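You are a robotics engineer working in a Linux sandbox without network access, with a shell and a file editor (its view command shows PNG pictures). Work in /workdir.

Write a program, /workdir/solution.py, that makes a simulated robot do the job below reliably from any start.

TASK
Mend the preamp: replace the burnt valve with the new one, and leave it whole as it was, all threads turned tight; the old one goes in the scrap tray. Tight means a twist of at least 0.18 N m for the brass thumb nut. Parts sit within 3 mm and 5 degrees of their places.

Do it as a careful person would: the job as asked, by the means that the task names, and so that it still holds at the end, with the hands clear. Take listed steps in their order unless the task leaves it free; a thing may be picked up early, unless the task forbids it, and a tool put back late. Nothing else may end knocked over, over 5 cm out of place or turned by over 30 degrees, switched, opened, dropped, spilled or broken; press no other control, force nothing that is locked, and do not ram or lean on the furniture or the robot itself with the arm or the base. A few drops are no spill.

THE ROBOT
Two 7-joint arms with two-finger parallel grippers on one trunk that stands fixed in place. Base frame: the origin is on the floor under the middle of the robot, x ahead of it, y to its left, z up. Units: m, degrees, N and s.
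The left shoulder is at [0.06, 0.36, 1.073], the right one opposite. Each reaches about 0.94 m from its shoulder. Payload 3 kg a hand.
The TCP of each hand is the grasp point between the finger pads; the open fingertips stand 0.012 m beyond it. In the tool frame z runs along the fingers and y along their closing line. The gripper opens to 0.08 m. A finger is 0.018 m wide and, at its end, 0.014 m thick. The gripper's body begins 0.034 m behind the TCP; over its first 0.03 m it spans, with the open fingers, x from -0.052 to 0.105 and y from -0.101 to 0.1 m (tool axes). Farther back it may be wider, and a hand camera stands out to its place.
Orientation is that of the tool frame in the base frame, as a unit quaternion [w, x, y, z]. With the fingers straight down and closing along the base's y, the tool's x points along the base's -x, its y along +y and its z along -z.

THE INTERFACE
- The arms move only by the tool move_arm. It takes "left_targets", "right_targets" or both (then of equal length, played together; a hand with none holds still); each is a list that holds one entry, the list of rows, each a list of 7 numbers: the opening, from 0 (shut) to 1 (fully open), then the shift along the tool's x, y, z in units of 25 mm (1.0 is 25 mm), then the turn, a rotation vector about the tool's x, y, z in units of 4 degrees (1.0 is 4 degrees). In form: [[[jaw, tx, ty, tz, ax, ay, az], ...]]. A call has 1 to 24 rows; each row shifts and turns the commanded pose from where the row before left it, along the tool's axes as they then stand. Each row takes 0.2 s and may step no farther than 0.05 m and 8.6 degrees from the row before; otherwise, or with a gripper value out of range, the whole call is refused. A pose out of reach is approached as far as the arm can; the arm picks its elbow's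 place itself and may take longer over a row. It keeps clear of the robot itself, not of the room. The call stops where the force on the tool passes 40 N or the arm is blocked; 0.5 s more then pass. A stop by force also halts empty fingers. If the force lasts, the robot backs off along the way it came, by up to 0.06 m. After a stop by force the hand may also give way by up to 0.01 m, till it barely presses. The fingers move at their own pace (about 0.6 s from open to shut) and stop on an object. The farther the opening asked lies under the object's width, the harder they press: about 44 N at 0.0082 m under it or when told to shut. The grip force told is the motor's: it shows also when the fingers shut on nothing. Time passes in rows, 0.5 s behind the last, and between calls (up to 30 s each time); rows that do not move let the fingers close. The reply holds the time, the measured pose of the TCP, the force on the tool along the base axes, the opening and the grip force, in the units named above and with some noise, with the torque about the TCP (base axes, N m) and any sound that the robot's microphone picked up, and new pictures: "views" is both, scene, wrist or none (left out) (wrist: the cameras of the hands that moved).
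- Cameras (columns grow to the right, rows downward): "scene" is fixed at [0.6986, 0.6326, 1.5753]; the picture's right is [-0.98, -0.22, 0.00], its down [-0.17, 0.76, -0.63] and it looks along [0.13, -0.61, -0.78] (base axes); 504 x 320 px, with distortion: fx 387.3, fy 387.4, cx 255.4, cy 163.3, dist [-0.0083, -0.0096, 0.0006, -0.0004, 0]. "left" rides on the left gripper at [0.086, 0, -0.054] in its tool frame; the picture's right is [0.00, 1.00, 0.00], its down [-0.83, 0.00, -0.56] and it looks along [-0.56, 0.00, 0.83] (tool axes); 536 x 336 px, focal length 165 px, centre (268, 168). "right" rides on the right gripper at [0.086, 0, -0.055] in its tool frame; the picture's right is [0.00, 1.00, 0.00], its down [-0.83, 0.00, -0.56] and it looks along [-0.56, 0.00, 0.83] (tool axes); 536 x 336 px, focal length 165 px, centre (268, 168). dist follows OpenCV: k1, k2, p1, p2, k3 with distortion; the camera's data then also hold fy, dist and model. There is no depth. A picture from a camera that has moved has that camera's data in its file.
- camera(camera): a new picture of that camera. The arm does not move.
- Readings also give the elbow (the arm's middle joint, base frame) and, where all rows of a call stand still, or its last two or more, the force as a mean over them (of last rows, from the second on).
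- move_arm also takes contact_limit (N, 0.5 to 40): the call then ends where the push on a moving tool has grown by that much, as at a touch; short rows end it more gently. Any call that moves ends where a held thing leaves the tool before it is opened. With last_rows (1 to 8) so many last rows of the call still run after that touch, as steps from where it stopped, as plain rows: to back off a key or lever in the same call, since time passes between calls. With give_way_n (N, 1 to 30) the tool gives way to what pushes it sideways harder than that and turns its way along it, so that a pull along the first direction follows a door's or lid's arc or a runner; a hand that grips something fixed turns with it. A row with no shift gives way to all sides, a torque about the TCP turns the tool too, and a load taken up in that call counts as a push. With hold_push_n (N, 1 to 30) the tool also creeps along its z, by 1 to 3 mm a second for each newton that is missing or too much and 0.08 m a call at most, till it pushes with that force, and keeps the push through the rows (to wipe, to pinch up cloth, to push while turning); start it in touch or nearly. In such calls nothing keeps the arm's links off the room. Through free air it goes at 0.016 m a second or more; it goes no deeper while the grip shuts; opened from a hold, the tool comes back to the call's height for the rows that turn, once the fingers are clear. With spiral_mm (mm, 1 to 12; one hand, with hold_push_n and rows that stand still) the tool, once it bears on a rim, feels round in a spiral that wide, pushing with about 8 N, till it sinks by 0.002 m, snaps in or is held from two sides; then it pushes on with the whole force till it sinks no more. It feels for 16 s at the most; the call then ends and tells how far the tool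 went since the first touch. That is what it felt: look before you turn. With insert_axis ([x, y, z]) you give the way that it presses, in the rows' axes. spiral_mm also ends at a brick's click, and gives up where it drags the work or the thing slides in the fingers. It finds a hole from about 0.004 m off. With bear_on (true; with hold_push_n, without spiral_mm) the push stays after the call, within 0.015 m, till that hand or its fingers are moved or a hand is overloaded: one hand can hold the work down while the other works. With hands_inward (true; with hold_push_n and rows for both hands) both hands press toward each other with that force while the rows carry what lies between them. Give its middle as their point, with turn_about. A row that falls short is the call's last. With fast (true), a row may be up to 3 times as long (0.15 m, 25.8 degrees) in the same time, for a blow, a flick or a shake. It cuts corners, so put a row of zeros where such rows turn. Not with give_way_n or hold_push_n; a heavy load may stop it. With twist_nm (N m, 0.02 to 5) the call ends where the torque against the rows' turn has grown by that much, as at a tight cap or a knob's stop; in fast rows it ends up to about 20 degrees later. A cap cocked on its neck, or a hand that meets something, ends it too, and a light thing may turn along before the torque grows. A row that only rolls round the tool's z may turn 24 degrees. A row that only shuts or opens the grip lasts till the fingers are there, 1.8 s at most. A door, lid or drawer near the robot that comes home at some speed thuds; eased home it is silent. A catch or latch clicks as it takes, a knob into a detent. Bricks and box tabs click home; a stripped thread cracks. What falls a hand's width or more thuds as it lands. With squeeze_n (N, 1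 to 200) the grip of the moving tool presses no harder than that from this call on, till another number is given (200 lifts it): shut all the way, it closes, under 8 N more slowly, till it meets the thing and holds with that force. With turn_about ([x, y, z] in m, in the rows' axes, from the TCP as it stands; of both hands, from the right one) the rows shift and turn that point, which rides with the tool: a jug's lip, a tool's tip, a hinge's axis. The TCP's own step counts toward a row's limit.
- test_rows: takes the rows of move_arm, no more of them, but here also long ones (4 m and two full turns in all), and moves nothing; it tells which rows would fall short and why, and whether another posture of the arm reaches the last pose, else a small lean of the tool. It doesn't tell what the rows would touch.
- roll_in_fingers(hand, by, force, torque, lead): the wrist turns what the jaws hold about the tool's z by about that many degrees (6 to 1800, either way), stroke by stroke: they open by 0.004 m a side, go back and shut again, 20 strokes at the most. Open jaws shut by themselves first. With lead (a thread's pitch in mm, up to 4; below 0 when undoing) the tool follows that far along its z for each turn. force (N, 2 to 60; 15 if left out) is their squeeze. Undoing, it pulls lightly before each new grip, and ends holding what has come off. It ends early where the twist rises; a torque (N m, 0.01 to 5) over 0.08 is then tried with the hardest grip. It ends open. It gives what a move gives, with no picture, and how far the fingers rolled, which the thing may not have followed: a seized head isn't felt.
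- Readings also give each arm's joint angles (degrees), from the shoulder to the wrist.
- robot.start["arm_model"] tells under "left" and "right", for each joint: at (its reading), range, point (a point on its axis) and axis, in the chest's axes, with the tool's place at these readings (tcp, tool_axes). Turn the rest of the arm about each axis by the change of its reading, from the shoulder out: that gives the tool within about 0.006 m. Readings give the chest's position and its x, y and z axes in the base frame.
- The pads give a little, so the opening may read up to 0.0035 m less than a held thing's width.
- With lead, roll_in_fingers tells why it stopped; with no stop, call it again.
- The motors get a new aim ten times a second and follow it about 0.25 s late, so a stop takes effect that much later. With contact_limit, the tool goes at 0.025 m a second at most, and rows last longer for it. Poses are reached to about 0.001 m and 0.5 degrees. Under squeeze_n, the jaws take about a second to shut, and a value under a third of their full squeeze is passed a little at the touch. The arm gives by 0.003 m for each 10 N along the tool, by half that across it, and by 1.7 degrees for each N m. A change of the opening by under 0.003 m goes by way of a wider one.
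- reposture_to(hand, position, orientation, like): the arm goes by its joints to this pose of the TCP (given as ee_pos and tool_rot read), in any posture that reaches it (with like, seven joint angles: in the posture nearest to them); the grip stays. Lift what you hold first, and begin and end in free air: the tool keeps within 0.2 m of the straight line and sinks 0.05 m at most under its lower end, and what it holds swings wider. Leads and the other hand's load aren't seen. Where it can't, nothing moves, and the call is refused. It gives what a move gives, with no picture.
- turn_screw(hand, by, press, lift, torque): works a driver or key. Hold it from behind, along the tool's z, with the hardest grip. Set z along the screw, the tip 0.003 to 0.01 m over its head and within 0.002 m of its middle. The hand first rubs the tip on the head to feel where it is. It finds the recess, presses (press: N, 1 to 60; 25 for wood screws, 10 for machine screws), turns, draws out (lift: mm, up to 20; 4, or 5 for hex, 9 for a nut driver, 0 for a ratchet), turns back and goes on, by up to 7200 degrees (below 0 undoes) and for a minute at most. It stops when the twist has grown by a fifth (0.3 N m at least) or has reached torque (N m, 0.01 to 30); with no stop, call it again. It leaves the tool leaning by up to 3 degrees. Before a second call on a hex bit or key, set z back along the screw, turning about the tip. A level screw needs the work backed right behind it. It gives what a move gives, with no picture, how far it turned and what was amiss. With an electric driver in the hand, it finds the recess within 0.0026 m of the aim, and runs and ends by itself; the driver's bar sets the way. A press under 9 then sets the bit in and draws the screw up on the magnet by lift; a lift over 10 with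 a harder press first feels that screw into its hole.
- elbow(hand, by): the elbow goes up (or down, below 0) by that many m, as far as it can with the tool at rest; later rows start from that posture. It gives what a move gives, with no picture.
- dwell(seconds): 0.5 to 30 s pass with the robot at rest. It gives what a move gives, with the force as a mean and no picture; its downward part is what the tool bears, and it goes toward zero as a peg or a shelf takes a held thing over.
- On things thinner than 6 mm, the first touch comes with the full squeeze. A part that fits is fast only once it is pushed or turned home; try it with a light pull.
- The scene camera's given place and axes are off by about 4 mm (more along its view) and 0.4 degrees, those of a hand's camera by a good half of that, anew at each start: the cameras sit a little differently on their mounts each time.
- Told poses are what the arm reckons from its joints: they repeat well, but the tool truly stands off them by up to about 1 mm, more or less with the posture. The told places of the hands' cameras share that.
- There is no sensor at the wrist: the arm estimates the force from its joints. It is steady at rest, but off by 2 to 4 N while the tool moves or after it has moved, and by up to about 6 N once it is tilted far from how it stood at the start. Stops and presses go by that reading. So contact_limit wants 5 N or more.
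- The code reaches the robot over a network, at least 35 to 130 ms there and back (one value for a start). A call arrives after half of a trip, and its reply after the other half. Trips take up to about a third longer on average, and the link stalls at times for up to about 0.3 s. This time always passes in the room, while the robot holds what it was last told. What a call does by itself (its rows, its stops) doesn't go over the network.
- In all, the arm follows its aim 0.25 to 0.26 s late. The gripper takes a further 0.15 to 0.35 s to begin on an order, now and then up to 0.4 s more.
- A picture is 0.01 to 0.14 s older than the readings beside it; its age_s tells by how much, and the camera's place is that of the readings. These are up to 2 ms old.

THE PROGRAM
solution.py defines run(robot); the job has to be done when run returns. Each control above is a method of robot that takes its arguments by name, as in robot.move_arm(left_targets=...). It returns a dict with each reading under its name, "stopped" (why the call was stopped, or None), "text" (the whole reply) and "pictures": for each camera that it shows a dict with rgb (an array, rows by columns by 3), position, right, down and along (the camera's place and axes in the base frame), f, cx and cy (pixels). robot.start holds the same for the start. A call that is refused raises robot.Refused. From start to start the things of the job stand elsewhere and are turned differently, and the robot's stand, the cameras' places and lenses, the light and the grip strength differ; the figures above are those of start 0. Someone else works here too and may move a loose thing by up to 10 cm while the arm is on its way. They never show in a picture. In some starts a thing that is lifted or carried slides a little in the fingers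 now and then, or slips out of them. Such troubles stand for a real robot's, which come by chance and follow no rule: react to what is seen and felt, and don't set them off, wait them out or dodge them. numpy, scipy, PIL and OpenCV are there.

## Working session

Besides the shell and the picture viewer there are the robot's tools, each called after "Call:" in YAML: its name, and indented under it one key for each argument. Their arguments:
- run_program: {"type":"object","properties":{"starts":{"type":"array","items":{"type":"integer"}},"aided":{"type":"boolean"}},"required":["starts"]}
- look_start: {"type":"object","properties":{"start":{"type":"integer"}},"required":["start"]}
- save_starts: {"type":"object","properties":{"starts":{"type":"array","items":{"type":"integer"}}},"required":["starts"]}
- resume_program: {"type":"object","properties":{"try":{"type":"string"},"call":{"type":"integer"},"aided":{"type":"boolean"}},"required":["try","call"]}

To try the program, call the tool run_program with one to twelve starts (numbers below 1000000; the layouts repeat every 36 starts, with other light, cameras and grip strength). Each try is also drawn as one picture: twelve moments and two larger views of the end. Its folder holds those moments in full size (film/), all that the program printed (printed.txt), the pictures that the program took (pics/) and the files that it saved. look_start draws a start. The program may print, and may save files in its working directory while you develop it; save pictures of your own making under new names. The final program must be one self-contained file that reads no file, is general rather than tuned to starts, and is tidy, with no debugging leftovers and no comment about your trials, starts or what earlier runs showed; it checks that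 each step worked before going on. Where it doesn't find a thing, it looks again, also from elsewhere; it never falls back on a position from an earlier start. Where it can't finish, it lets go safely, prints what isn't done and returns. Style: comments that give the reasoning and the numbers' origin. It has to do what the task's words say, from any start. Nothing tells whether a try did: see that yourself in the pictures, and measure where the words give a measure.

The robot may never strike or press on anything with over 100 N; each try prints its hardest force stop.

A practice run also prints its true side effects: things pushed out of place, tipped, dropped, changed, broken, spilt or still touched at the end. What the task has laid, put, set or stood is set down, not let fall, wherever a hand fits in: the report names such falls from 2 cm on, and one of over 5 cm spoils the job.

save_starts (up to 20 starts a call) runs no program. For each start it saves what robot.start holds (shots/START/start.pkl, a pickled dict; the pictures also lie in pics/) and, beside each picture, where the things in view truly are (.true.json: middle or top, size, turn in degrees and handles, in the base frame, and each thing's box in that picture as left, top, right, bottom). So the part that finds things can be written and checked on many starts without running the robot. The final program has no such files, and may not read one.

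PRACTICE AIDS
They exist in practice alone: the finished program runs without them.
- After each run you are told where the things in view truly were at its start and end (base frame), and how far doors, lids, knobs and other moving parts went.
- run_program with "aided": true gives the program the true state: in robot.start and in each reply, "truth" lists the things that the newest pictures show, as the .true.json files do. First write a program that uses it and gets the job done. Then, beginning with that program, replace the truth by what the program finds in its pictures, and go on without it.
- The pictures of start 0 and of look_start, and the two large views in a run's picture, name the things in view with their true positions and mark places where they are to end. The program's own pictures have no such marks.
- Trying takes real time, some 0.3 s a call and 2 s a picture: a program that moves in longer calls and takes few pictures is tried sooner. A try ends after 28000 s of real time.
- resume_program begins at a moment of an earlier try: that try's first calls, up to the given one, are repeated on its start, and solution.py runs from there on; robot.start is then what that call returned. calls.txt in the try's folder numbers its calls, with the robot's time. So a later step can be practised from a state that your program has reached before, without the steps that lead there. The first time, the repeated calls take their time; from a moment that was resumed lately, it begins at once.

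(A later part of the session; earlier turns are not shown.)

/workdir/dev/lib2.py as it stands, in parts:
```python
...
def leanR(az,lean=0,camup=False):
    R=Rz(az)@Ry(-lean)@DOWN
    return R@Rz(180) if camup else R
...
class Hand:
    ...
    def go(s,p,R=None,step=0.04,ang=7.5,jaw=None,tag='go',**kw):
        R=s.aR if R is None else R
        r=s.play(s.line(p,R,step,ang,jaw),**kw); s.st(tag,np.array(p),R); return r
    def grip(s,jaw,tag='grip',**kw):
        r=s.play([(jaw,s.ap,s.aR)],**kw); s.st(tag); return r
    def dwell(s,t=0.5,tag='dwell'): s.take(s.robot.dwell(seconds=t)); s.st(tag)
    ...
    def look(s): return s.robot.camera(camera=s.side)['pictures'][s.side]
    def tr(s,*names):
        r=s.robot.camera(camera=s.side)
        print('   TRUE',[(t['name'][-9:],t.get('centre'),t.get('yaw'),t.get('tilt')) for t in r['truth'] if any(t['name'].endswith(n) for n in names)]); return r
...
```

Call:
run_program:
  starts: [0,14]
  aided: true

```text
start 0: the program ran to its end; ended at 361 s after 126 calls; force stops 0; side effects: none; picture: runs/009_start0/film.png
truly, at the start (base frame, m): preamp middle [0.81, 0.107, 0.777], turned -98.0 degrees; valve cage middle [0.78, 0.131, 0.811], turned -98.0 degrees; new valve middle [0.815, 0.333, 0.75], turned -100.0 degrees; valve shield can middle [0.78, 0.131, 0.807], turned -98.0 degrees; brass thumb nut middle [0.789, 0.197, 0.787], turned -98.0 degrees; brass thumb nut middle [0.77, 0.066, 0.787], turned -98.0 degrees; scrap tray top [0.801, -0.172, 0.724], turned -99.0 degrees; spare valve tray middle [0.815, 0.333, 0.729], turned -100.0 degrees; preamp gain knob middle [0.73, 0.126, 0.747], turned to 47.0 degrees (shut 0.0, open 300.0)
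truly, at the end (base frame, m): preamp middle [0.809, 0.108, 0.777], turned -97.0 degrees; valve cage middle [0.778, 0.132, 0.811], turned -97.0 degrees; new valve middle [0.815, 0.333, 0.75], turned -100.0 degrees; valve shield can middle [0.778, 0.132, 0.807], turned -97.0 degrees; brass thumb nut middle [0.662, 0.27, 0.728], turned -95.0 degrees; brass thumb nut middle [0.659, 0.399, 0.728], turned -67.0 degrees; scrap tray top [0.801, -0.172, 0.724], turned -99.0 degrees; spare valve tray middle [0.815, 0.333, 0.729], turned -100.0 degrees; preamp gain knob middle [0.728, 0.126, 0.747], turned to 47.0 degrees (shut 0.0, open 300.0); preamp bass knob middle [0.722, 0.081, 0.747], turned to 65.0 degrees (shut 0.0, open 300.0); preamp level knob middle [0.716, 0.037, 0.747], turned to 83.0 degrees (shut 0.0, open 300.0); orange t-shirt middle [1.048, 0.572, 0.755], its own corners (two of the hem, then the upper outer ends) [[1.053, 0.652, 0.722], [1.071, 0.576, 0.721], [0.95, 0.555, 0.721], [1.121, 0.632, 0.723]], the middle of its top edge [0.996, 0.48, 0.722], 17% lying open
truly, parts that move: preamp gain knob turns from 0 (shut) to 300 (open) degrees: 47 at the start, 47 to 47 on the way, 47 at the end; preamp bass knob turns from 0 (shut) to 300 (open) degrees: 65 at the start, 65 to 65 on the way, 65 at the end; preamp level knob turns from 0 (shut) to 300 (open) degrees: 83 at the start, 83 to 83 on the way, 83 at the end
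0.4] F [-0.4 -0.4  2.7] T [-0.18 -0.21  0.08] gap 0.0244 21.2  
12 tot 1394.8 got 224.0 in 6.5 [0.769, 0.067, 0.791] t 296.5 [0.7695 0.0664 0.8037] e [-0.1  0.   0.7] [ 0.2 -0.1  0.2] F [ 0.8 -1.2  0.4] T [ 0.01 -0.04  0.05] gap 0.0247 25.8  
[ 40.2  64.8 -29.4  62.6  30.8  59.7 119. ]
14 tot 1621.8 got 227.0 in 6.6 [0.769, 0.067, 0.791] t 309.7 [0.7695 0.0664 0.8037] e [-0.  -0.1  0.7] [ 0.1 -0.3  0.3] F [ 3.5 -0.6  0.2] T [-0.26 -0.17  0.1 ] gap 0.0245 21.5  
16 tot 1846.8 got 225.0 in 6.6 [0.769, 0.067, 0.792] t 322.9 [0.7693 0.0667 0.8036] e [-0.2  0.2  0.6] [ 0.1 -0.3  0.2] F [ 0.5 -1.1  0.2] T [-0.15 -0.2   0.15] gap 0.0245 21.8  
18 tot 2072.8 got 226.0 in 6.9 [0.769, 0.067, 0.793] t 336.6 [0.7693 0.0667 0.8035] e [-0.1  0.   0.5] [ 0.2 -0.1  0.2] F [ 0.9 -0.6  0.3] T [-0.13 -0.06  0.05] gap 0.0244 21.4  
[ 40.9  65.1 -30.6  62.6  31.9  59.9 118.6]
20 tot 2305.8 got 233.0 in 6.3 [0.769, 0.066, 0.793] t 349.4 [0.769  0.0665 0.803 ] e [-0.2 -0.2  0. ] [ 0.1 -0.3  0.3] F [ 0.2  0.1 -0.8] T [-0.33 -0.11  0.08] gap 0.0238 17.6  
go t 350.4 [0.7688 0.0666 0.806 ] e [-0.4 -0.1  0. ] [ 0.1 -0.3  0.2] F [ 0.4  0.2 -0.8] T [-0.38 -0.1   0.19] gap 0.0238 18.0  
go t 351.4 [0.768  0.0672 0.8829] e [-1.2  0.5 -0.1] [-0.  -0.3  0.2] F [-0.8 -0.2 -0.5] T [-0.09 -0.27  0.06] gap 0.0238 18.1  
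   TRUE [('preamp', [0.809, 0.108, 0.777], -97.0, 0), ('thumb nut', [0.662, 0.27, 0.728], -95.0, 0), ('thumb nut', [0.768, 0.067, 0.873], 42.0, 0)]
go t 355.2 [0.6582 0.3992 0.8829] e [-1.8 -0.8 -0.6] [ 0.  -0.5  0.2] F [-0.4 -0.8  0.3] T [-0.31 -0.11  0.05] gap 0.0238 18.2  
go t 356.6 [0.6588 0.3995 0.7473] e [-1.2 -0.5 -1.2] [ 0.  -0.5  0.2] F [ 1.1 -1.1 -0.8] T [0.05 0.06 0.13] gap 0.0238 17.7  
go t 358.6 [0.659  0.3997 0.7383] e [-1.  -0.3  2.8] [ 0.  -0.5  0.2] F [ 0.2 -0.1 -0.9] T [-0.11 -0.05  0.08] gap 0.0238 17.7 stopped in row 7 (left hand): the force on the tool changed by as much as was asked; the commanded pose now lies on the row's line, as far along as th {'stopped in row 7 (left hand)': "the force on the tool changed by as much as was asked; the commanded pose now lies on the row's line, as far along as the tool got"}
grip t 359.9 [0.659  0.3997 0.7383] e [0. 0. 0.] [0. 0. 0.] F [ 0.  -0.  -0.9] T [-0.1  -0.03  0.09] gap 0.0397 0.1  
go t 361.3 [0.6596 0.3997 0.8826] e [-0.4 -0.3 -0.9] [0.1 0.  0. ] F [ 1.4 -0.4 -0.5] T [-0.16  0.13  0.15] gap 0.0397 0.1  
   TRUE [('thumb nut', [0.662, 0.27, 0.728], -95.0, 0), ('thumb nut', [0.659, 0.399, 0.728], -67.0, 0)]

start 14: the program ran to its end; ended at 458 s after 156 calls; force stops 0; side effects: none; picture: runs/009_start14/film.png
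truly, at the start (base frame, m): preamp middle [0.81, 0.103, 0.777], turned -70.0 degrees; valve cage middle [0.771, 0.11, 0.811], turned -70.0 degrees; new valve middle [0.799, 0.343, 0.75], turned -73.0 degrees; valve shield can middle [0.771, 0.11, 0.807], turned -70.0 degrees; brass thumb nut middle [0.749, 0.172, 0.787], turned -70.0 degrees; brass thumb nut middle [0.794, 0.048, 0.787], turned -70.0 degrees; scrap tray top [0.8, -0.131, 0.724], turned -82.0 degrees; preamp level knob middle [0.761, -0.002, 0.747], turned to 83.0 degrees (shut 0.0, open 300.0); scrap tray middle [0.8, -0.131, 0.734], turned -82.0 degrees; preamp bass knob middle [0.746, 0.04, 0.747], turned to 65.0 degrees (shut 0.0, open 300.0); spare valve tray middle [0.799, 0.343, 0.729], turned -73.0 degrees
truly, at the end (base frame, m): preamp middle [0.81, 0.103, 0.777], turned -70.0 degrees; valve cage middle [0.771, 0.11, 0.811], turned -70.0 degrees; new valve middle [0.799, 0.343, 0.75], turned -73.0 degrees; valve shield can middle [0.771, 0.11, 0.807], turned -70.0 degrees; brass thumb nut middle [0.661, 0.27, 0.728], turned -113.0 degrees; brass thumb nut middle [0.659, 0.4, 0.728], turned -56.0 degrees; scrap tray top [0.8, -0.131, 0.724], turned -82.0 degrees; spare valve tray middle [0.799, 0.343, 0.729], turned -73.0 degrees; preamp gain knob middle [0.73, 0.082, 0.747], turned to 47.0 degrees (shut 0.0, open 300.0); preamp bass knob middle [0.745, 0.04, 0.747], turned to 65.0 degrees (shut 0.0, open 300.0); preamp level knob middle [0.761, -0.003, 0.747], turned to 83.0 degrees (shut 0.0, open 300.0); orange t-shirt middle [1.048, 0.572, 0.755], its own corners (two of the hem, then the upper outer ends) [[1.053, 0.653, 0.722], [1.071, 0.577, 0.721], [0.95, 0.556, 0.721],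 [1.121, 0.633, 0.723]], the middle of its top edge [0.995, 0.48, 0.722], 17% lying open; scrap tray middle [0.8, -0.131, 0.734], turned -82.0 degrees
truly, parts that move: preamp level knob turns from 0 (shut) to 300 (open) degrees: 83 at the start, 83 to 83 on the way, 83 at the end; preamp bass knob turns from 0 (shut) to 300 (open) degrees: 65 at the start, 65 to 65 on the way, 65 at the end; preamp gain knob turns from 0 (shut) to 300 (open) degrees: 47 at the start, 47 to 47 on the way, 47 at the end
  0.1] F [-0.9 -2.6  1.2] T [ 0.48 -0.04 -0.21] gap 0.0246 34.4  
[ 40.5  78.4 -44.4  42.2  46.2  71.  118.9]
32 tot 1809.9 got 108.0 in 5.8 [0.793, 0.048, 0.792] t 400.0 [0.7932 0.0491 0.8029] e [-0.2  0.4 -0.1] [0.1 0.1 0.2] F [ 0.5 -1.   0.3] T [ 0.09  0.18 -0.19] gap 0.0249 37.9  
34 tot 1928.9 got 119.0 in 5.6 [0.793, 0.048, 0.792] t 411.2 [0.7932 0.0489 0.8032] e [-0.1  0.1  0.2] [-0.   0.2  0.1] F [ 1.1 -3.1 -0.6] T [ 0.31 -0.03 -0.23] gap 0.0246 37.8  
36 tot 2050.9 got 122.0 in 5.9 [0.793, 0.048, 0.793] t 422.9 [0.7934 0.0484 0.8033] e [ 0.1 -0.3  0.3] [-0.  -0.3  0.2] F [ 0.4 -1.5  1.5] T [ 0.21  0.08 -0.19] gap 0.0236 23.1  
[ 40.7  78.7 -45.2  41.9  47.1  71.4 118.8]
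38 tot 2169.9 got 119.0 in 5.9 [0.794, 0.048, 0.793] t 435.3 [0.7935 0.0491 0.8028] e [ 0.2  0.4 -0.2] [0.  0.  0.5] F [ 0.3 -2.2  1.4] T [ 0.41 -0.14 -0.14] gap 0.025 37.8  
40 tot 2288.9 got 119.0 in 5.7 [0.794, 0.048, 0.793] t 446.9 [0.7936 0.0487 0.8037] e [ 0.2 -0.1  0.7] [-0.1 -0.2  0.3] F [-0.3 -0.9  3.3] T [ 0.33  0.08 -0.12] gap 0.0246 37.8  
go t 447.9 [0.7935 0.049  0.8057] e [ 0.1  0.3 -0.3] [-0.2 -0.   0.1] F [-0.4 -1.9  0.2] T [ 0.33  0.1  -0.3 ] gap 0.0246 37.7  
go t 448.9 [0.7935 0.0487 0.8835] e [ 0.1 -0.   0.5] [-0.1 -0.1  0.1] F [ 0.6 -1.2 -0.8] T [ 0.04 -0.07 -0.13] gap 0.0246 38.4  
   TRUE [('preamp', [0.81, 0.103, 0.777], -70.0, 0), ('thumb nut', [0.661, 0.27, 0.728], -113.0, 0), ('thumb nut', [0.794, 0.048, 0.873], 53.0, 0)]
go t 452.4 [0.6588 0.3996 0.8825] e [-1.2 -0.4 -1. ] [ 0.  -0.2  0.3] F [0.6 0.3 1.2] T [ 0.28 -0.14 -0.08] gap 0.0246 37.3  
go t 453.8 [0.6589 0.3993 0.7484] e [-1.1 -0.7 -0.1] [-0.  -0.3  0.5] F [ 1.5 -2.2  0.7] T [ 0.27  0.21 -0.18] gap 0.0246 37.7  
go t 455.6 [0.6598 0.4    0.7391] e [-0.2  0.   3.6] [-0.  -0.2  0.5] F [ 1.8 -1.7  1.7] T [ 0.28  0.11 -0.26] gap 0.0246 38.0 stopped in row 6 (left hand): the force on the tool changed by as much as was asked; the commanded pose now lies on the row's line, as far along as th {'stopped in row 6 (left hand)': "the force on the tool changed by as much as was asked; the commanded pose now lies on the row's line, as far along as the tool got"}
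grip t 456.5 [0.6598 0.4    0.7391] e [0. 0. 0.] [ 0.  -0.  -0.5] F [ 2.5 -2.4  1.4] T [ 0.34  0.22 -0.18] gap 0.0396 0.0  
go t 457.9 [0.6591 0.3993 0.8829] e [-0.9 -0.7 -0.6] [ 0.  -0.  -0.5] F [2.7 0.8 0. ] T [-0.07  0.17 -0.23] gap 0.0396 0.0  
   TRUE [('thumb nut', [0.661, 0.27, 0.728], -113.0, 0), ('thumb nut', [0.659, 0.4, 0.728], -56.0, 0)]
```

```bash
cd /workdir; for s in 0 14; do grep -E "^\(|^window|^centre|^\[" runs/009_start$s/printed.txt | cut -c1-60 | head -22; done;  grep -E "^grip" runs/009_start14/printed.txt | cut -c1-150 | head -11
```

```text
centre [0.78854584 0.19704669 0.803     ] [  -2.7   57.9   2
[  4.2  56.1  11.8  73.  -12.4  52.3 -49.3]
(21, 0, 0, 0.033, 0.021) got 119.0 in 6.2 t 39.2 [0.7883 0.1
(21, 1, 0, 0.033, 0.021) got 120.0 in 6.6 t 45.8 [0.7884 0.1
(21, 0, 1, 0.033, 0.021) got 121.0 in 6.7 t 52.5 [0.788  0.1
(21, 1, 1, 0.033, 0.021) got 120.0 in 7.2 t 59.7 [0.7881 0.1
(21, 1, 0, 0.03, 0.021) got 120.0 in 6.8 t 66.5 [0.7882 0.19
(21, 0, 0, 0.03, 0) got 120.0 in 6.6 t 73.1 [0.7882 0.1975 0
(21, 1, 0, 0.03, 0) got 121.0 in 7.0 t 80.1 [0.7883 0.1975 0
(21, 2, 0, 0.03, 0.018) got 119.0 in 6.8 t 86.9 [0.7882 0.19
[  4.9  55.6  10.7  73.7 -11.1  51.6 -49.8]
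[  4.8  55.3  10.7  74.2 -11.   51.6 -50.3]
[26.5 53.2 -6.4 64.8  5.7 62.3 72.2]
window 56.8
[ 42.7  58.2 -33.7  64.2  31.2  65.8 118.7]
[ 37.4  55.7 -24.1  64.3  22.1  64.1  65.2]
centre [0.7694309  0.06679554 0.803     ] [ 36.6  62.7 -22.8
[ 40.7  64.9 -30.2  62.7  31.8  59.7 118.9]
[ 40.2  64.8 -29.3  62.5  30.5  59.6 119.2]
[ 40.2  64.8 -29.4  62.6  30.8  59.7 119. ]
[ 40.9  65.1 -30.6  62.6  31.9  59.9 118.6]
centre [0.74878182 0.1723969  0.803     ] [ -0.8  51.3  20. 
[  7.9  49.4   9.   85.   -9.3  46.4 -19.6]
(21, 0, 0, 0.033, 0.021) got 110.0 in 6.0 t 38.1 [0.7486 0.1
(21, 1, 0, 0.033, 0.021) got 115.0 in 7.1 t 45.2 [0.7486 0.1
(21, 0, 1, 0.033, 0.021) got 121.0 in 7.1 t 52.3 [0.749  0.1
(21, 1, 1, 0.033, 0.021) got 118.0 in 7.6 t 59.9 [0.7488 0.1
(21, 1, 0, 0.03, 0.021) got 120.0 in 6.8 t 66.7 [0.7487 0.17
(21, 0, 0, 0.03, 0) got 121.0 in 6.3 t 73.0 [0.749  0.1724 0
(21, 1, 0, 0.03, 0) got 120.0 in 6.4 t 79.4 [0.7487 0.1726 0
(21, 2, 0, 0.03, 0.018) got 119.0 in 7.5 t 86.9 [0.7488 0.17
[  8.8  49.4   8.   84.9  -8.4  46.5 -20.2]
[  8.7  49.2   7.9  85.2  -8.   46.  -20.7]
[ 26.7  63.8  -8.1  45.8   7.6  70.7 101.1]
window 27.900000000000006
[ 41.7  71.3 -46.2  44.2  44.6  76.6 118.6]
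[ 40.6  70.3 -42.6  44.5  41.1  75.6  91.4]
centre [0.79355124 0.04809062 0.803     ] [ 39.5  77.9 -41.9
[ 39.8  78.4 -43.3  41.3  45.3  71.3 119.4]
[ 40.1  79.5 -45.8  40.2  47.8  72.5 119.5]
[ 40.5  78.8 -45.3  41.6  47.3  71.6 119.3]
[ 40.5  78.2 -44.   42.3  45.8  70.8 118.9]
[ 40.6  79.1 -46.   41.5  48.1  71.9 118.8]
grip t 11.6 [0.7493 0.172  0.803 ] e [0.3 0.  0. ] [ 0.1 -0.1 -0.1] F [ 0.6 -0.2  0.2] T [ 0.07  0.31 -0.15] gap 0.0241 17.2  
grip t 16.4 [0.7488 0.1725 0.8033] e [-0.3  0.4  0.3] [-0.1  0.2  0. ] F [-0.2 -0.3  1.4] T [ 0.1  -0.05 -0.11] gap 0.0241 17.8  
grip t 20.7 [0.7491 0.1722 0.8036] e [ 0.4 -0.   0.6] [ 0.1 -0.1  0. ] F [ 1.4 -1.1  0.9] T [ 0.27  0.05 -0.19] gap 0.0242 14.2  
grip t 25.2 [0.7488 0.1725 0.8035] e [-0.1  0.1  0.5] [-0.2  0.  -0.1] F [ 1.3 -2.   0. ] T [ 0.35  0.1  -0.25] gap 0.0241 17.8  
grip t 28.5 [0.7486 0.1725 0.8035] e [-0.2  0.1  0.5] [-0.1  0.2 -0.1] F [ 1.1 -1.2 -0.7] T [ 0.18  0.11 -0.23] gap 0.0236 38.8  
grip t 173.4 [0.6604 0.27   0.7386] e [0. 0. 0.] [-0.  -0.1 -0. ] F [-0.3 -2.9  0.9] T [ 0.54  0.   -0.13] gap 0.0396 0.0  
grip t 188.9 [0.7937 0.0485 0.802 ] e [-0.3  0.5 -1. ] [ 0.1 -0.3  0.1] F [ 0.4 -1.2  0.8] T [0.15 0.05 0.02] gap 0.025 22.4  
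grip t 192.6 [0.7936 0.0478 0.8024] e [-0.3 -0.2 -0.6] [-0.1 -0.2  0.2] F [ 0.  -0.6 -0.1] T [ 0.15  0.04 -0.2 ] gap 0.0242 17.5  
grip t 197.3 [0.7938 0.048  0.8034] e [ 0.2 -0.   0.4] [-0.  -0.3  0.1] F [ 2.2 -0.7  0.6] T [ 0.12  0.05 -0.21] gap 0.0249 21.7  
grip t 201.1 [0.7935 0.0478 0.8032] e [-0.3 -0.2  0.2] [-0.2 -0.1  0.2] F [-0.1 -0.3  1. ] T [ 0.16  0.13 -0.21] gap 0.0242 14.5  
grip t 204.3 [0.7935 0.0483 0.8031] e [-0.1  0.2  0.1] [-0.2 -0.1  0.2] F [-0.8 -0.9  0.5] T [ 0.1   0.01 -0.26] gap 0.0236 39.0  
```

```bash
cd /workdir; ls; ls dev runs; cat dev/lib2.py; cat dev/e7.py
```

```text
dev
m0.png
m1.png
m2.png
pics
runs
shots
solution.py
start0
tr.py
v.png
v2.png
dev:
crop.py
e1.py
e2.py
e3.py
e4.py
e5.py
e6.py
e7.py
g2.py
g3.py
g4.py
geo.py
kin.py
lib.py
lib2.py
mont.py
vis.py

runs:
003_start0
004_start0
005_start0
006_start0
007_start0
007_start11
007_start9
008_start0
008_start3
008_start6
008_start9
009_start0
009_start14
import numpy as np, cv2
from scipy.spatial.transform import Rotation as Rot
np.set_printoptions(suppress=True,linewidth=200)
def quat_to_R(q): return Rot.from_quat([q[1],q[2],q[3],q[0]]).as_matrix()
def R_to_quat(R):
    x,y,z,w=Rot.from_matrix(R).as_quat(); return [float(w),float(x),float(y),float(z)]
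DOWN=np.diag([-1.,1.,-1.]); UP=np.array([0,0,1.])
def Rz(d): return Rot.from_euler('z',d,degrees=True).as_matrix()
def Ry(d): return Rot.from_euler('y',d,degrees=True).as_matrix()
def leanR(az,lean=0,camup=False):
    R=Rz(az)@Ry(-lean)@DOWN
    return R@Rz(180) if camup else R
def hd(a): return np.array([np.cos(np.radians(a)),np.sin(np.radians(a)),0])
class Hand:
    def __init__(s,robot,side):
        s.robot=robot; s.side=side; s.take(robot.start); s.jaw=s.gap if robot.start[side+'_gripper_force']<3 else 0; s.sync(); s.model=robot.start.get('arm_model',{}).get(side)
    def sync(s): s.ap=s.p.copy(); s.aR=s.R.copy()
    def take(s,r):
        k=s.side+'_'; s.r=r; s.p=np.array(r[k+'ee_pos']); s.R=quat_to_R(r[k+'tool_rot']); s.F=np.array(r.get(k+'mean force',r[k+'force'])); s.T=np.array(r[k+'torque']); s.gap=r[k+'finger_gap']; s.q=np.array(r[k+'joint angles']); return r
    def play(s,way,**kw):
        for i in range(0,len(way),24):
            rows=[]
            for jaw,p,R in way[i:i+24]:
                rows.append([float(np.clip(jaw/0.08,0,1))]+np.round(s.aR.T@(p-s.ap)/0.025,9).tolist()+np.round(np.degrees(Rot.from_matrix(s.aR.T@R).as_rotvec())/4,9).tolist())
                s.ap,s.aR,s.jaw=np.array(p,float),R,jaw
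            r=s.take(s.robot.move_arm(**{s.side+'_targets':[rows]},**kw))
            if r['stopped'] or 'hold_push_n' in kw or 'give_way_n' in kw or np.linalg.norm(s.p-s.ap)>0.006: s.sync()
            if r['stopped']: break
        return r
    def line(s,p,R=None,step=0.04,ang=7.5,jaw=None):
        R=s.aR if R is None else R; jaw=s.jaw if jaw is None else jaw; p=np.array(p,float)
        w=Rot.from_matrix(s.aR.T@R).as_rotvec()
        n=max(1,int(np.ceil(max(np.linalg.norm(p-s.ap)/step,np.degrees(np.linalg.norm(w))/ang)-1e-6)))
        return [(jaw,s.ap+(p-s.ap)*i/n,s.aR@Rot.from_rotvec(w*i/n).as_matrix()) for i in range(1,n+1)]
    def go(s,p,R=None,step=0.04,ang=7.5,jaw=None,tag='go',**kw):
        R=s.aR if R is None else R
        r=s.play(s.line(p,R,step,ang,jaw),**kw); s.st(tag,np.array(p),R); return r
    def grip(s,jaw,tag='grip',**kw):
        r=s.play([(jaw,s.ap,s.aR)],**kw); s.st(tag); return r
    def dwell(s,t=0.5,tag='dwell'): s.take(s.robot.dwell(seconds=t)); s.st(tag)
    def st(s,tag,p=None,R=None):
        if not tag: return
        p=s.ap if p is None else p; R=s.aR if R is None else R; r=s.r
        ex={k:v for k,v in r.items() if not k.startswith(('left','right','chest')) and k not in('text','truth','pictures','t','stopped')}
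        print(tag,'t',r['t'],s.p,'e',np.round((s.p-p)*1000,1),np.round(np.degrees(Rot.from_matrix(s.R@R.T).as_rotvec()),1),'F',s.F.round(1),'T',s.T,'gap',s.gap,r[s.side+'_gripper_force'],(r['stopped'] or '')[:150],ex or '')
    def look(s): return s.robot.camera(camera=s.side)['pictures'][s.side]
    def tr(s,*names):
        r=s.robot.camera(camera=s.side)
        print('   TRUE',[(t['name'][-9:],t.get('centre'),t.get('yaw'),t.get('tilt')) for t in r['truth'] if any(t['name'].endswith(n) for n in names)]); return r
    def fk(s,q):
        m=s.model; R=np.eye(3); t=np.array(s.r['chest position']); ax=[];pt=[]
        for i in range(7):
            a=np.array(m['axis'][i]);a=a/np.linalg.norm(a); p=np.array(m['point'][i])
            ax.append(R@a); pt.append(R@p+t)
            Ri=cv2.Rodrigues(a*np.radians(q[i]-m['at'][i]))[0]
            t=t+R@(p-Ri@p); R=R@Ri
        P=R@np.array(m['tcp'])+t; ax=np.array(ax)
        return P,R@np.array(m['tool_axes']).T,np.r_[np.cross(ax,P-np.array(pt)).T,0.2*ax.T]
    def ik(s,p,R,q0,it=30,margin=8):
        q=np.array(q0,float); rg=np.array(s.model['range'])
        for _ in range(it):
            P,Rt,J=s.fk(q); e=np.r_[p-P,0.2*cv2.Rodrigues(R@Rt.T)[0].ravel()]
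            if np.linalg.norm(e)<2e-4: return q
            dq=np.degrees(J.T@np.linalg.solve(J@J.T+1e-5*np.eye(6),e)); dq*=min(1,20/abs(dq).max())
            q=np.clip(q+dq,rg[:,0]+margin,rg[:,1]-margin)
    def posture(s,poses):
        best=None; sg=1 if s.side=='right' else -1
        for j3 in (-30,0,30):
          for j5,j7 in ((-90,-100),(-45,-140),(0,-180),(45,100),(90,80)):
            q=[20,60,j3,75,j5,15,j7]; Q=[]
            for p,R in poses:
                q=s.ik(p,R,q)
                if q is None: break
                Q.append(q)
            else:
                c=np.linalg.norm(np.diff(Q,axis=0),axis=1).sum()
                if best is None or c<best[0]: best=(c,Q)
        return best
    def repose(s,p,R,like=None):
        kw={} if like is None else dict(like=[float(v) for v in like])
        s.take(s.robot.reposture_to(hand=s.side,position=[float(v) for v in p],orientation=R_to_quat(R),**kw)); s.ap,s.aR=np.array(p,float),R; s.st('repose'); print('   q',s.q)
def things(r,name): return [t for t in r['truth'] if t['name']==name and 'centre' in t]
def nutyaw(H,n):
    r=H.robot.camera(camera='left'); t=min(things(r,'brass thumb nut'),key=lambda t:np.linalg.norm(np.array(t['centre'])[:2]-n[:2])); return t['yaw'],t['centre']
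def run(robot):
    H=Hand(robot,'left')
    nuts=sorted([np.array(t['centre']) for t in things(robot.start,'brass thumb nut')],key=lambda c:-c[1])
    yaw=things(robot.start,'preamp')[0]['yaw']
    for k,n in enumerate(nuts):
        c=np.array([n[0],n[1],0.803]); mid=yaw+180*k
        a0,a1=mid-30,mid+30
        H.go(c+0.08*UP,leanR(0),jaw=0.034); H.go(c+0.08*UP,leanR(a0),ang=8); 
        if k:
            print(H.q); 
            q=H.q[6]; a1=min(a1,a0+119-q+10); print('window',a1-a0)
            H.go(c+0.08*UP,leanR(a1),ang=8); print(H.q); H.go(c+0.08*UP,leanR(a0),ang=8); print(H.q)
        H.go(c+0.02*UP); H.go(c,step=0.006); H.look()
        for a in (a1,a0,a1,a0):
            H.go(c,leanR(a),tag=''); p0=H.p.copy(); H.grip(0.022); d=H.p-p0; d[2]=0
            y=H.aR[:,1]; c=c+y*((H.p-H.ap)@y); H.grip(0.033,tag='')
        print('centre',c,H.q)
        H.go(c,leanR(a0),tag=''); H.grip(0); H.go(c,leanR(a1),ang=4); print(H.q)
        tot=a1-a0; y0,_=nutyaw(H,n); print(y0-yaw)
        def stroke(ang,h1,h2,op,cl):
            m=int(np.ceil((a1-a0)/ang)); A=np.linspace(a0,a1,m+1)
            return [(op,c,leanR(a1))]+[(op,c,leanR(a)) for a in A[-2::-1]]+[(cl,c,leanR(a0))]*(1+h2)+[(cl,c,leanR(a)) for a in A[1:]]+[(cl,c,leanR(a1))]*h1
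        if k==0:
          for v in ((21,0,0,.033,.021),(21,1,0,.033,.021),(21,0,1,.033,.021),(21,1,1,.033,.021),(21,1,0,.030,.021),(21,0,0,.030,0),(21,1,0,.030,0),(21,2,0,.030,0.018)):
            t0=H.r['t']; H.play(stroke(*v)+stroke(*v)); y1,_=nutyaw(H,n); d=(y1-y0)%360; y0=y1; tot+=d
            H.st(f'{v} got {d} in {H.r["t"]-t0:.1f}')
        v=(21,1,0,.031,.02); i=0
        while tot<360*6.3:
            t0=H.r['t']; H.play(stroke(*v)+stroke(*v)); i+=1
            e=H.p-H.ap; e[2]=0; c=c+0.3*e
            if i%2==0:
                y1,cc=nutyaw(H,n); d=(y1-y0)%360; y0=y1; tot+=d
                H.st(f'{i} tot {tot} got {d} in {H.r["t"]-t0:.1f} {cc}')
                if i%6==0: print(H.q)
                if d<20: return
        H.go(c+0.003*UP); H.go(c+0.08*UP); H.tr('nut','preamp')
        spot=np.array([0.66,0.27+0.13*k,0.7385])
        H.go(spot+0.145*UP,leanR(0),ang=8); H.go(spot+0.01*UP); H.go(spot-0.003*UP,step=0.002,contact_limit=5); H.grip(0.04); H.go(spot+0.145*UP); H.tr('nut')
```

```bash
cd /workdir; cat dev/vis.py dev/mont.py dev/crop.py dev/geo.py dev/kin.py dev/g4.py; tail -5 runs/009_start0/calls.txt; tail -5 runs/009_start14/calls.txt; cat shots/0/pics/*scene.true.json
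```

```text
import json,numpy as np,cv2
from PIL import Image
def load(path):
    p=json.load(open(path.replace('.png','.json')))
    for k in ('position','right','down','along'): p[k]=np.array(p[k])
    p['rgb']=np.array(Image.open(path).convert('RGB')); return p
def proj(p,X):
    d=np.asarray(X,float)-p['position']; z=d@p['along']
    return np.stack([p['cx']+p['f']*(d@p['right'])/z,p['cy']+p.get('fy',p['f'])*(d@p['down'])/z],-1)
def ortho(p,c,yaw,z,w,h,res):
    a=np.radians(yaw); ex=np.array([np.cos(a),np.sin(a),0]); ey=np.array([-np.sin(a),np.cos(a),0])
    u=(np.arange(int(w/res))+.5)*res-w/2; v=h/2-(np.arange(int(h/res))+.5)*res
    X=np.array([c[0],c[1],z])+u[None,:,None]*ex+v[:,None,None]*ey
    m=(proj(p,X)-0.5).astype(np.float32)
    return cv2.remap(p['rgb'],m[...,0],m[...,1],cv2.INTER_CUBIC)
def grid(im,w,h,res,step=0.01):
    im=im.copy(); o=im.copy()
    for k in range(-30,31):
        x=int((k*step+w/2)/res); y=int((h/2-k*step)/res); col=(0,255,255) if k%5==0 else (0,160,0)
        cv2.line(o,(x,0),(x,im.shape[0]),col,1); cv2.line(o,(0,y),(im.shape[1],y),col,1)
    return cv2.addWeighted(im,.7,o,.3,0)
import sys
from PIL import Image
import numpy as np
# mont.py out cols scale rot files...
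out,cols,scale,rot=sys.argv[1],int(sys.argv[2]),float(sys.argv[3]),int(sys.argv[4])
ims=[Image.open(f).convert('RGB') for f in sys.argv[5:]]
ims=[i.rotate(rot,expand=True).resize((int(i.width*scale),int(i.height*scale)),Image.LANCZOS) for i in ims]
w=max(i.width for i in ims);h=max(i.height for i in ims)
M=Image.new('RGB',(w*cols,h*((len(ims)+cols-1)//cols)))
for k,i in enumerate(ims): M.paste(i,(k%cols*w,k//cols*h))
M.save(out)
import sys
from PIL import Image
import numpy as np
# crop.py out cols scale x0 y0 x1 y1 gamma rot files
out,cols,scale=sys.argv[1],int(sys.argv[2]),float(sys.argv[3]); box=tuple(map(int,sys.argv[4:8])); g=float(sys.argv[8]); rot=int(sys.argv[9])
ims=[Image.open(f).convert('RGB').crop(box).rotate(rot) for f in sys.argv[10:]]
ims=[Image.fromarray((255*(np.array(i)/255.)**g).astype(np.uint8)).resize((int(i.width*scale),int(i.height*scale)),Image.BICUBIC) for i in ims]
w,h=ims[0].size
M=Image.new('RGB',(w*cols,h*((len(ims)+cols-1)//cols)))
for k,i in enumerate(ims): M.paste(i,(k%cols*w,k//cols*h))
M.save(out)
import numpy as np,pickle,json
from scipy.spatial.transform import Rotation as Rot
from lib import *
def boxpts(lo,hi,d=0.003):
    ax=[np.linspace(l,h,max(2,int(np.ceil((h-l)/d))+1)) for l,h in zip(lo,hi)]
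    G=np.stack(np.meshgrid(*ax,indexing='ij'),-1)
    m=np.ones(G.shape[:3],bool); m[1:-1,1:-1,1:-1]=False
    return G[m]
def tool(gap):
    body=boxpts([-.02,-.103,-.125],[.02,.103,-.034]); body[:,0]*=np.interp(-body[:,2],[.034,.06,.10],[.9,1.15,1.6])
    box=boxpts([-.052,-.021,-.087],[-.029,.021,-.045])
    cam=boxpts([.064,-.021,-.09],[.106,.021,-.038])
    f=boxpts([-1,0,-.034],[1,1,.012],1)
    G=np.array([[x*np.interp(-z,[.007,.034],[.009,.0105]),gap/2+y*np.interp(-z,[.007,.025],[.0148,.027]),z] for x in np.linspace(-1,1,9) for y in np.linspace(0,1,9) for z in np.arange(-.034,.0121,.002)])
    fing=np.r_[G,G*[1,-1,1]]
    return dict(body=body,box=box,cam=cam,fing=fing)
# environment in a frame centred on the valve socket: x right, y back, z base
ENV=dict(cage=([-.027,-.026,.776],[.027,.026,.846]),flange=([-.082,-.014,.776],[.082,.014,.779]),
 chassis=([-.105,-.042,.72],[.145,.108,.776]),knobs=([0,-.058,.736],[.115,-.04,.758]),
 trafo=([.066,.052,.776],[.136,.099,.834]),bulge=([.075,.046,.776],[.127,.099,.827]),cap=([-.086,.064,.776],[-.058,.092,.822]),table=([-1,-1,0],[1,1,.72]))
def sdf(P,lo,hi):
    lo=np.array(lo);hi=np.array(hi); q=np.abs(P-(lo+hi)/2)-(hi-lo)/2
def leanR(az,lean,camup):
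    # az: horizontal direction in which the fingers point (deg, in the frame's x,y)
    R=Rz(az)@Ry(-lean)@DOWN
    return R@Rz(180) if camup else R
def clear(T,p,R,env=ENV,skip=()):
    best=(9,None)
    for a,P in T.items():
        W=P@R.T+p
        for b,(lo,hi) in env.items():
            if (a,b) in skip: continue
            d=sdf(W,lo,hi).min()
            if d<best[0]: best=(d,a+'/'+b)
    return best
import numpy as np,pickle
from scipy.spatial.transform import Rotation as Rot
S=pickle.load(open('/workdir/shots/0/start.pkl','rb'))
def fk(side,q,M=S['arm_model']):
    m=M[side]; R=np.eye(3); t=np.array([0,0,1.073]); ax=[];pt=[]
    for i in range(7):
        a=np.array(m['axis'][i]);a=a/np.linalg.norm(a); p=np.array(m['point'][i])
        ax.append(R@a); pt.append(R@p+t)
        Ri=Rot.from_rotvec(a*np.radians(q[i]-m['at'][i])).as_matrix()
        t=t+R@(p-Ri@p); R=R@Ri
    P=R@np.array(m['tcp'])+t; Rt=R@np.array(m['tool_axes']).T
    J=np.array([np.r_[np.cross(a,P-p),a] for a,p in zip(ax,pt)]).T
    return P,Rt,J,pt
def ik(side,p,R,q0,it=60):
    q=np.array(q0,float); rg=np.array(S['arm_model'][side]['range'])
    for _ in range(it):
        P,Rt,J,_p=fk(side,q); e=np.r_[p-P,0.2*Rot.from_matrix(R@Rt.T).as_rotvec()]; J=J*np.array([1,1,1,.2,.2,.2])[:,None]
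        if np.linalg.norm(e)<1e-5: break
        dq=np.degrees(J.T@np.linalg.solve(J@J.T+1e-5*np.eye(6),e)); dq*=min(1,15/abs(dq).max())
        q=np.clip(q+dq,rg[:,0]+3,rg[:,1]-3)
    return q,np.linalg.norm(e),np.linalg.svd(J)[1][-1]
from geo import *; from kin import *
import json
from scipy.optimize import minimize
def layout(s):
    T={}
    for c in ['scene','left','right']:
        for t in json.load(open(f'/workdir/shots/{s}/pics/000_{c}.true.json'))['things']:
            T.setdefault(t['name'],t) if 'centre' in t else None
            if 'top' in t: T['scrap']=t
    return T
if __name__=='__main__':
  for s in range(36):
    T=layout(s); c=np.array(T['valve cage']['centre']); yaw=T['preamp']['yaw']; dl=yaw+90
    n=c+0.066*np.array([np.cos(np.radians(yaw)),np.sin(np.radians(yaw)),0]); n[2]=0.803
    rl=np.hypot(n[0]-.06,n[1]-.36); rr=np.hypot(n[0]-.06,n[1]+.36)
    out=[]
    for j3 in (-40,0,40):
        q,e,sv=ik('left',n,Rz(-20)@DOWN,[20-j3*.7,65,j3,55,0,55,0])
        out.append(f'j3 {q[2]:4.0f} j4 {q[3]:3.0f} dmax {116-q[6]-20-90-dl:4.0f} dmin- {-206-q[6]-20+270-dl:4.0f} {"" if e<1e-4 else "X"}')
    print(s,n[:2].round(3),dl,round(rl,3),round(rr,3),' | '.join(out), T['scrap']['top'][:2])
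122 356.6 s move_arm
123 358.6 s move_arm
124 359.9 s move_arm
125 361.3 s move_arm
126 361.4 s camera
152 453.8 s move_arm
153 455.6 s move_arm
154 456.5 s move_arm
155 457.9 s move_arm
156 458.0 s camera
{"time_s": 0.0, "things": [{"name": "preamp", "centre": [0.81, 0.107, 0.777], "size": [0.25, 0.15, 0.114], "yaw": -98.0, "tilt": 0, "foot_top_z": [0.72, 0.834], "box": [211, 139, 301, 255]}, {"name": "valve cage", "centre": [0.78, 0.131, 0.811], "size": [0.164, 0.052, 0.07], "yaw": -98.0, "tilt": 0, "foot_top_z": [0.776, 0.846], "box": [252, 176, 284, 234]}, {"name": "new valve", "centre": [0.815, 0.333, 0.75], "size": [0.022, 0.022, 0.05], "yaw": -100.0, "tilt": 0, "foot_top_z": [0.725, 0.775], "box": [230, 276, 241, 291]}, {"name": "valve shield can", "centre": [0.78, 0.131, 0.807], "size": [0.033, 0.033, 0.058], "yaw": -98.0, "tilt": 0, "foot_top_z": [0.778, 0.836], "box": [263, 198, 275, 209]}, {"name": "brass thumb nut", "centre": [0.789, 0.197, 0.787], "size": [0.026, 0.026, 0.016], "yaw": -98.0, "tilt": 0, "foot_top_z": [0.779, 0.795], "box": [254, 218, 265, 229]}, {"name": "brass thumb nut", "centre": [0.77, 0.066, 0.787], "size": [0.026, 0.026, 0.016], "yaw": -98.0, "tilt": 0, "foot_top_z": [0.779, 0.795], "box": [273, 175, 283, 181]}, {"name": "scrap tray", "top": [0.801, -0.172, 0.724], "size": [0.124, 0.094], "yaw": -99.0}, {"name": "spare valve tray", "centre": [0.815, 0.333, 0.729], "size": [0.1, 0.1, 0.019], "yaw": -100.0, "tilt": 0, "foot_top_z": [0.72, 0.739], "box": [207, 260, 264, 316]}, {"name": "preamp gain knob", "centre": [0.73, 0.126, 0.747], "handles": [[0.729, 0.126, 0.747]], "moves": "turns", "axis": [0.99, -0.14, 0.0], "pivot": [0.737, 0.125, 0.747], "now": 47.0, "shut_open": [0.0, 300.0], "box": [285, 207, 292, 217]}]}
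```

View /workdir/start0/pics/000_scene.png

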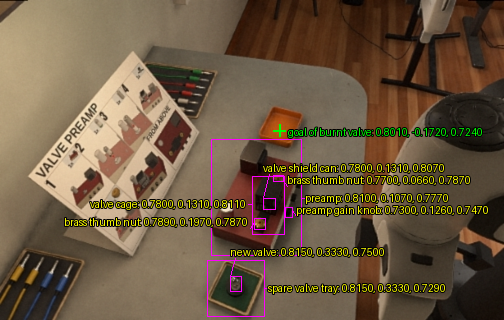

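```bash
cd /workdir; cat > dev/e8.py <<'EOF'
def run(robot):
    H=Hand(robot,'left')
    L=np.array([0.7885,0.1970,0]); Rn=np.array([0.7692,0.0667,0]); c=(L+Rn)/2; d=Rn-L; yaw=np.degrees(np.arctan2(d[1],d[0])); psi=yaw+90
    print(c,yaw)
    R0=leanR(psi)
    H.go(c+0.93*UP,R0,jaw=0.08); H.tr('cage','preamp','can')
    H.go(c+0.83*UP,step=0.02); H.look(); H.grip(0,squeeze_n=20); H.dwell(); 
    H.go(c+0.835*UP,step=0.0025); H.dwell(); H.go(c+0.85*UP,step=0.005); H.tr('cage','can'); H.go(c+0.93*UP,step=0.02); H.tr('cage','can','preamp')
    robot.camera(camera='scene')
    s=np.array([0.665,0.13,0]); H.go(s+0.93*UP,leanR(0)); H.go(s+0.785*UP); H.go(s+0.768*UP,step=0.002,contact_limit=5); H.grip(0.08); H.go(s+0.93*UP); H.tr('cage','can','preamp')
    H.go(c+0.9*UP,R0); H.tr('can','valve'); robot.camera(camera='scene')
    H.go(c+0.82*UP,step=0.02,jaw=0.05); H.look(); H.grip(0,squeeze_n=20); H.dwell()
    for i in range(1,9):
        H.go(c+(0.82+0.002*i)*UP); H.tr('can','preamp')
    H.go(c+0.91*UP,step=0.01); H.tr('can','valve','preamp'); robot.camera(camera='scene')
EOF
cat dev/lib2.py dev/e8.py > solution.py
```

```text
(no output)
```

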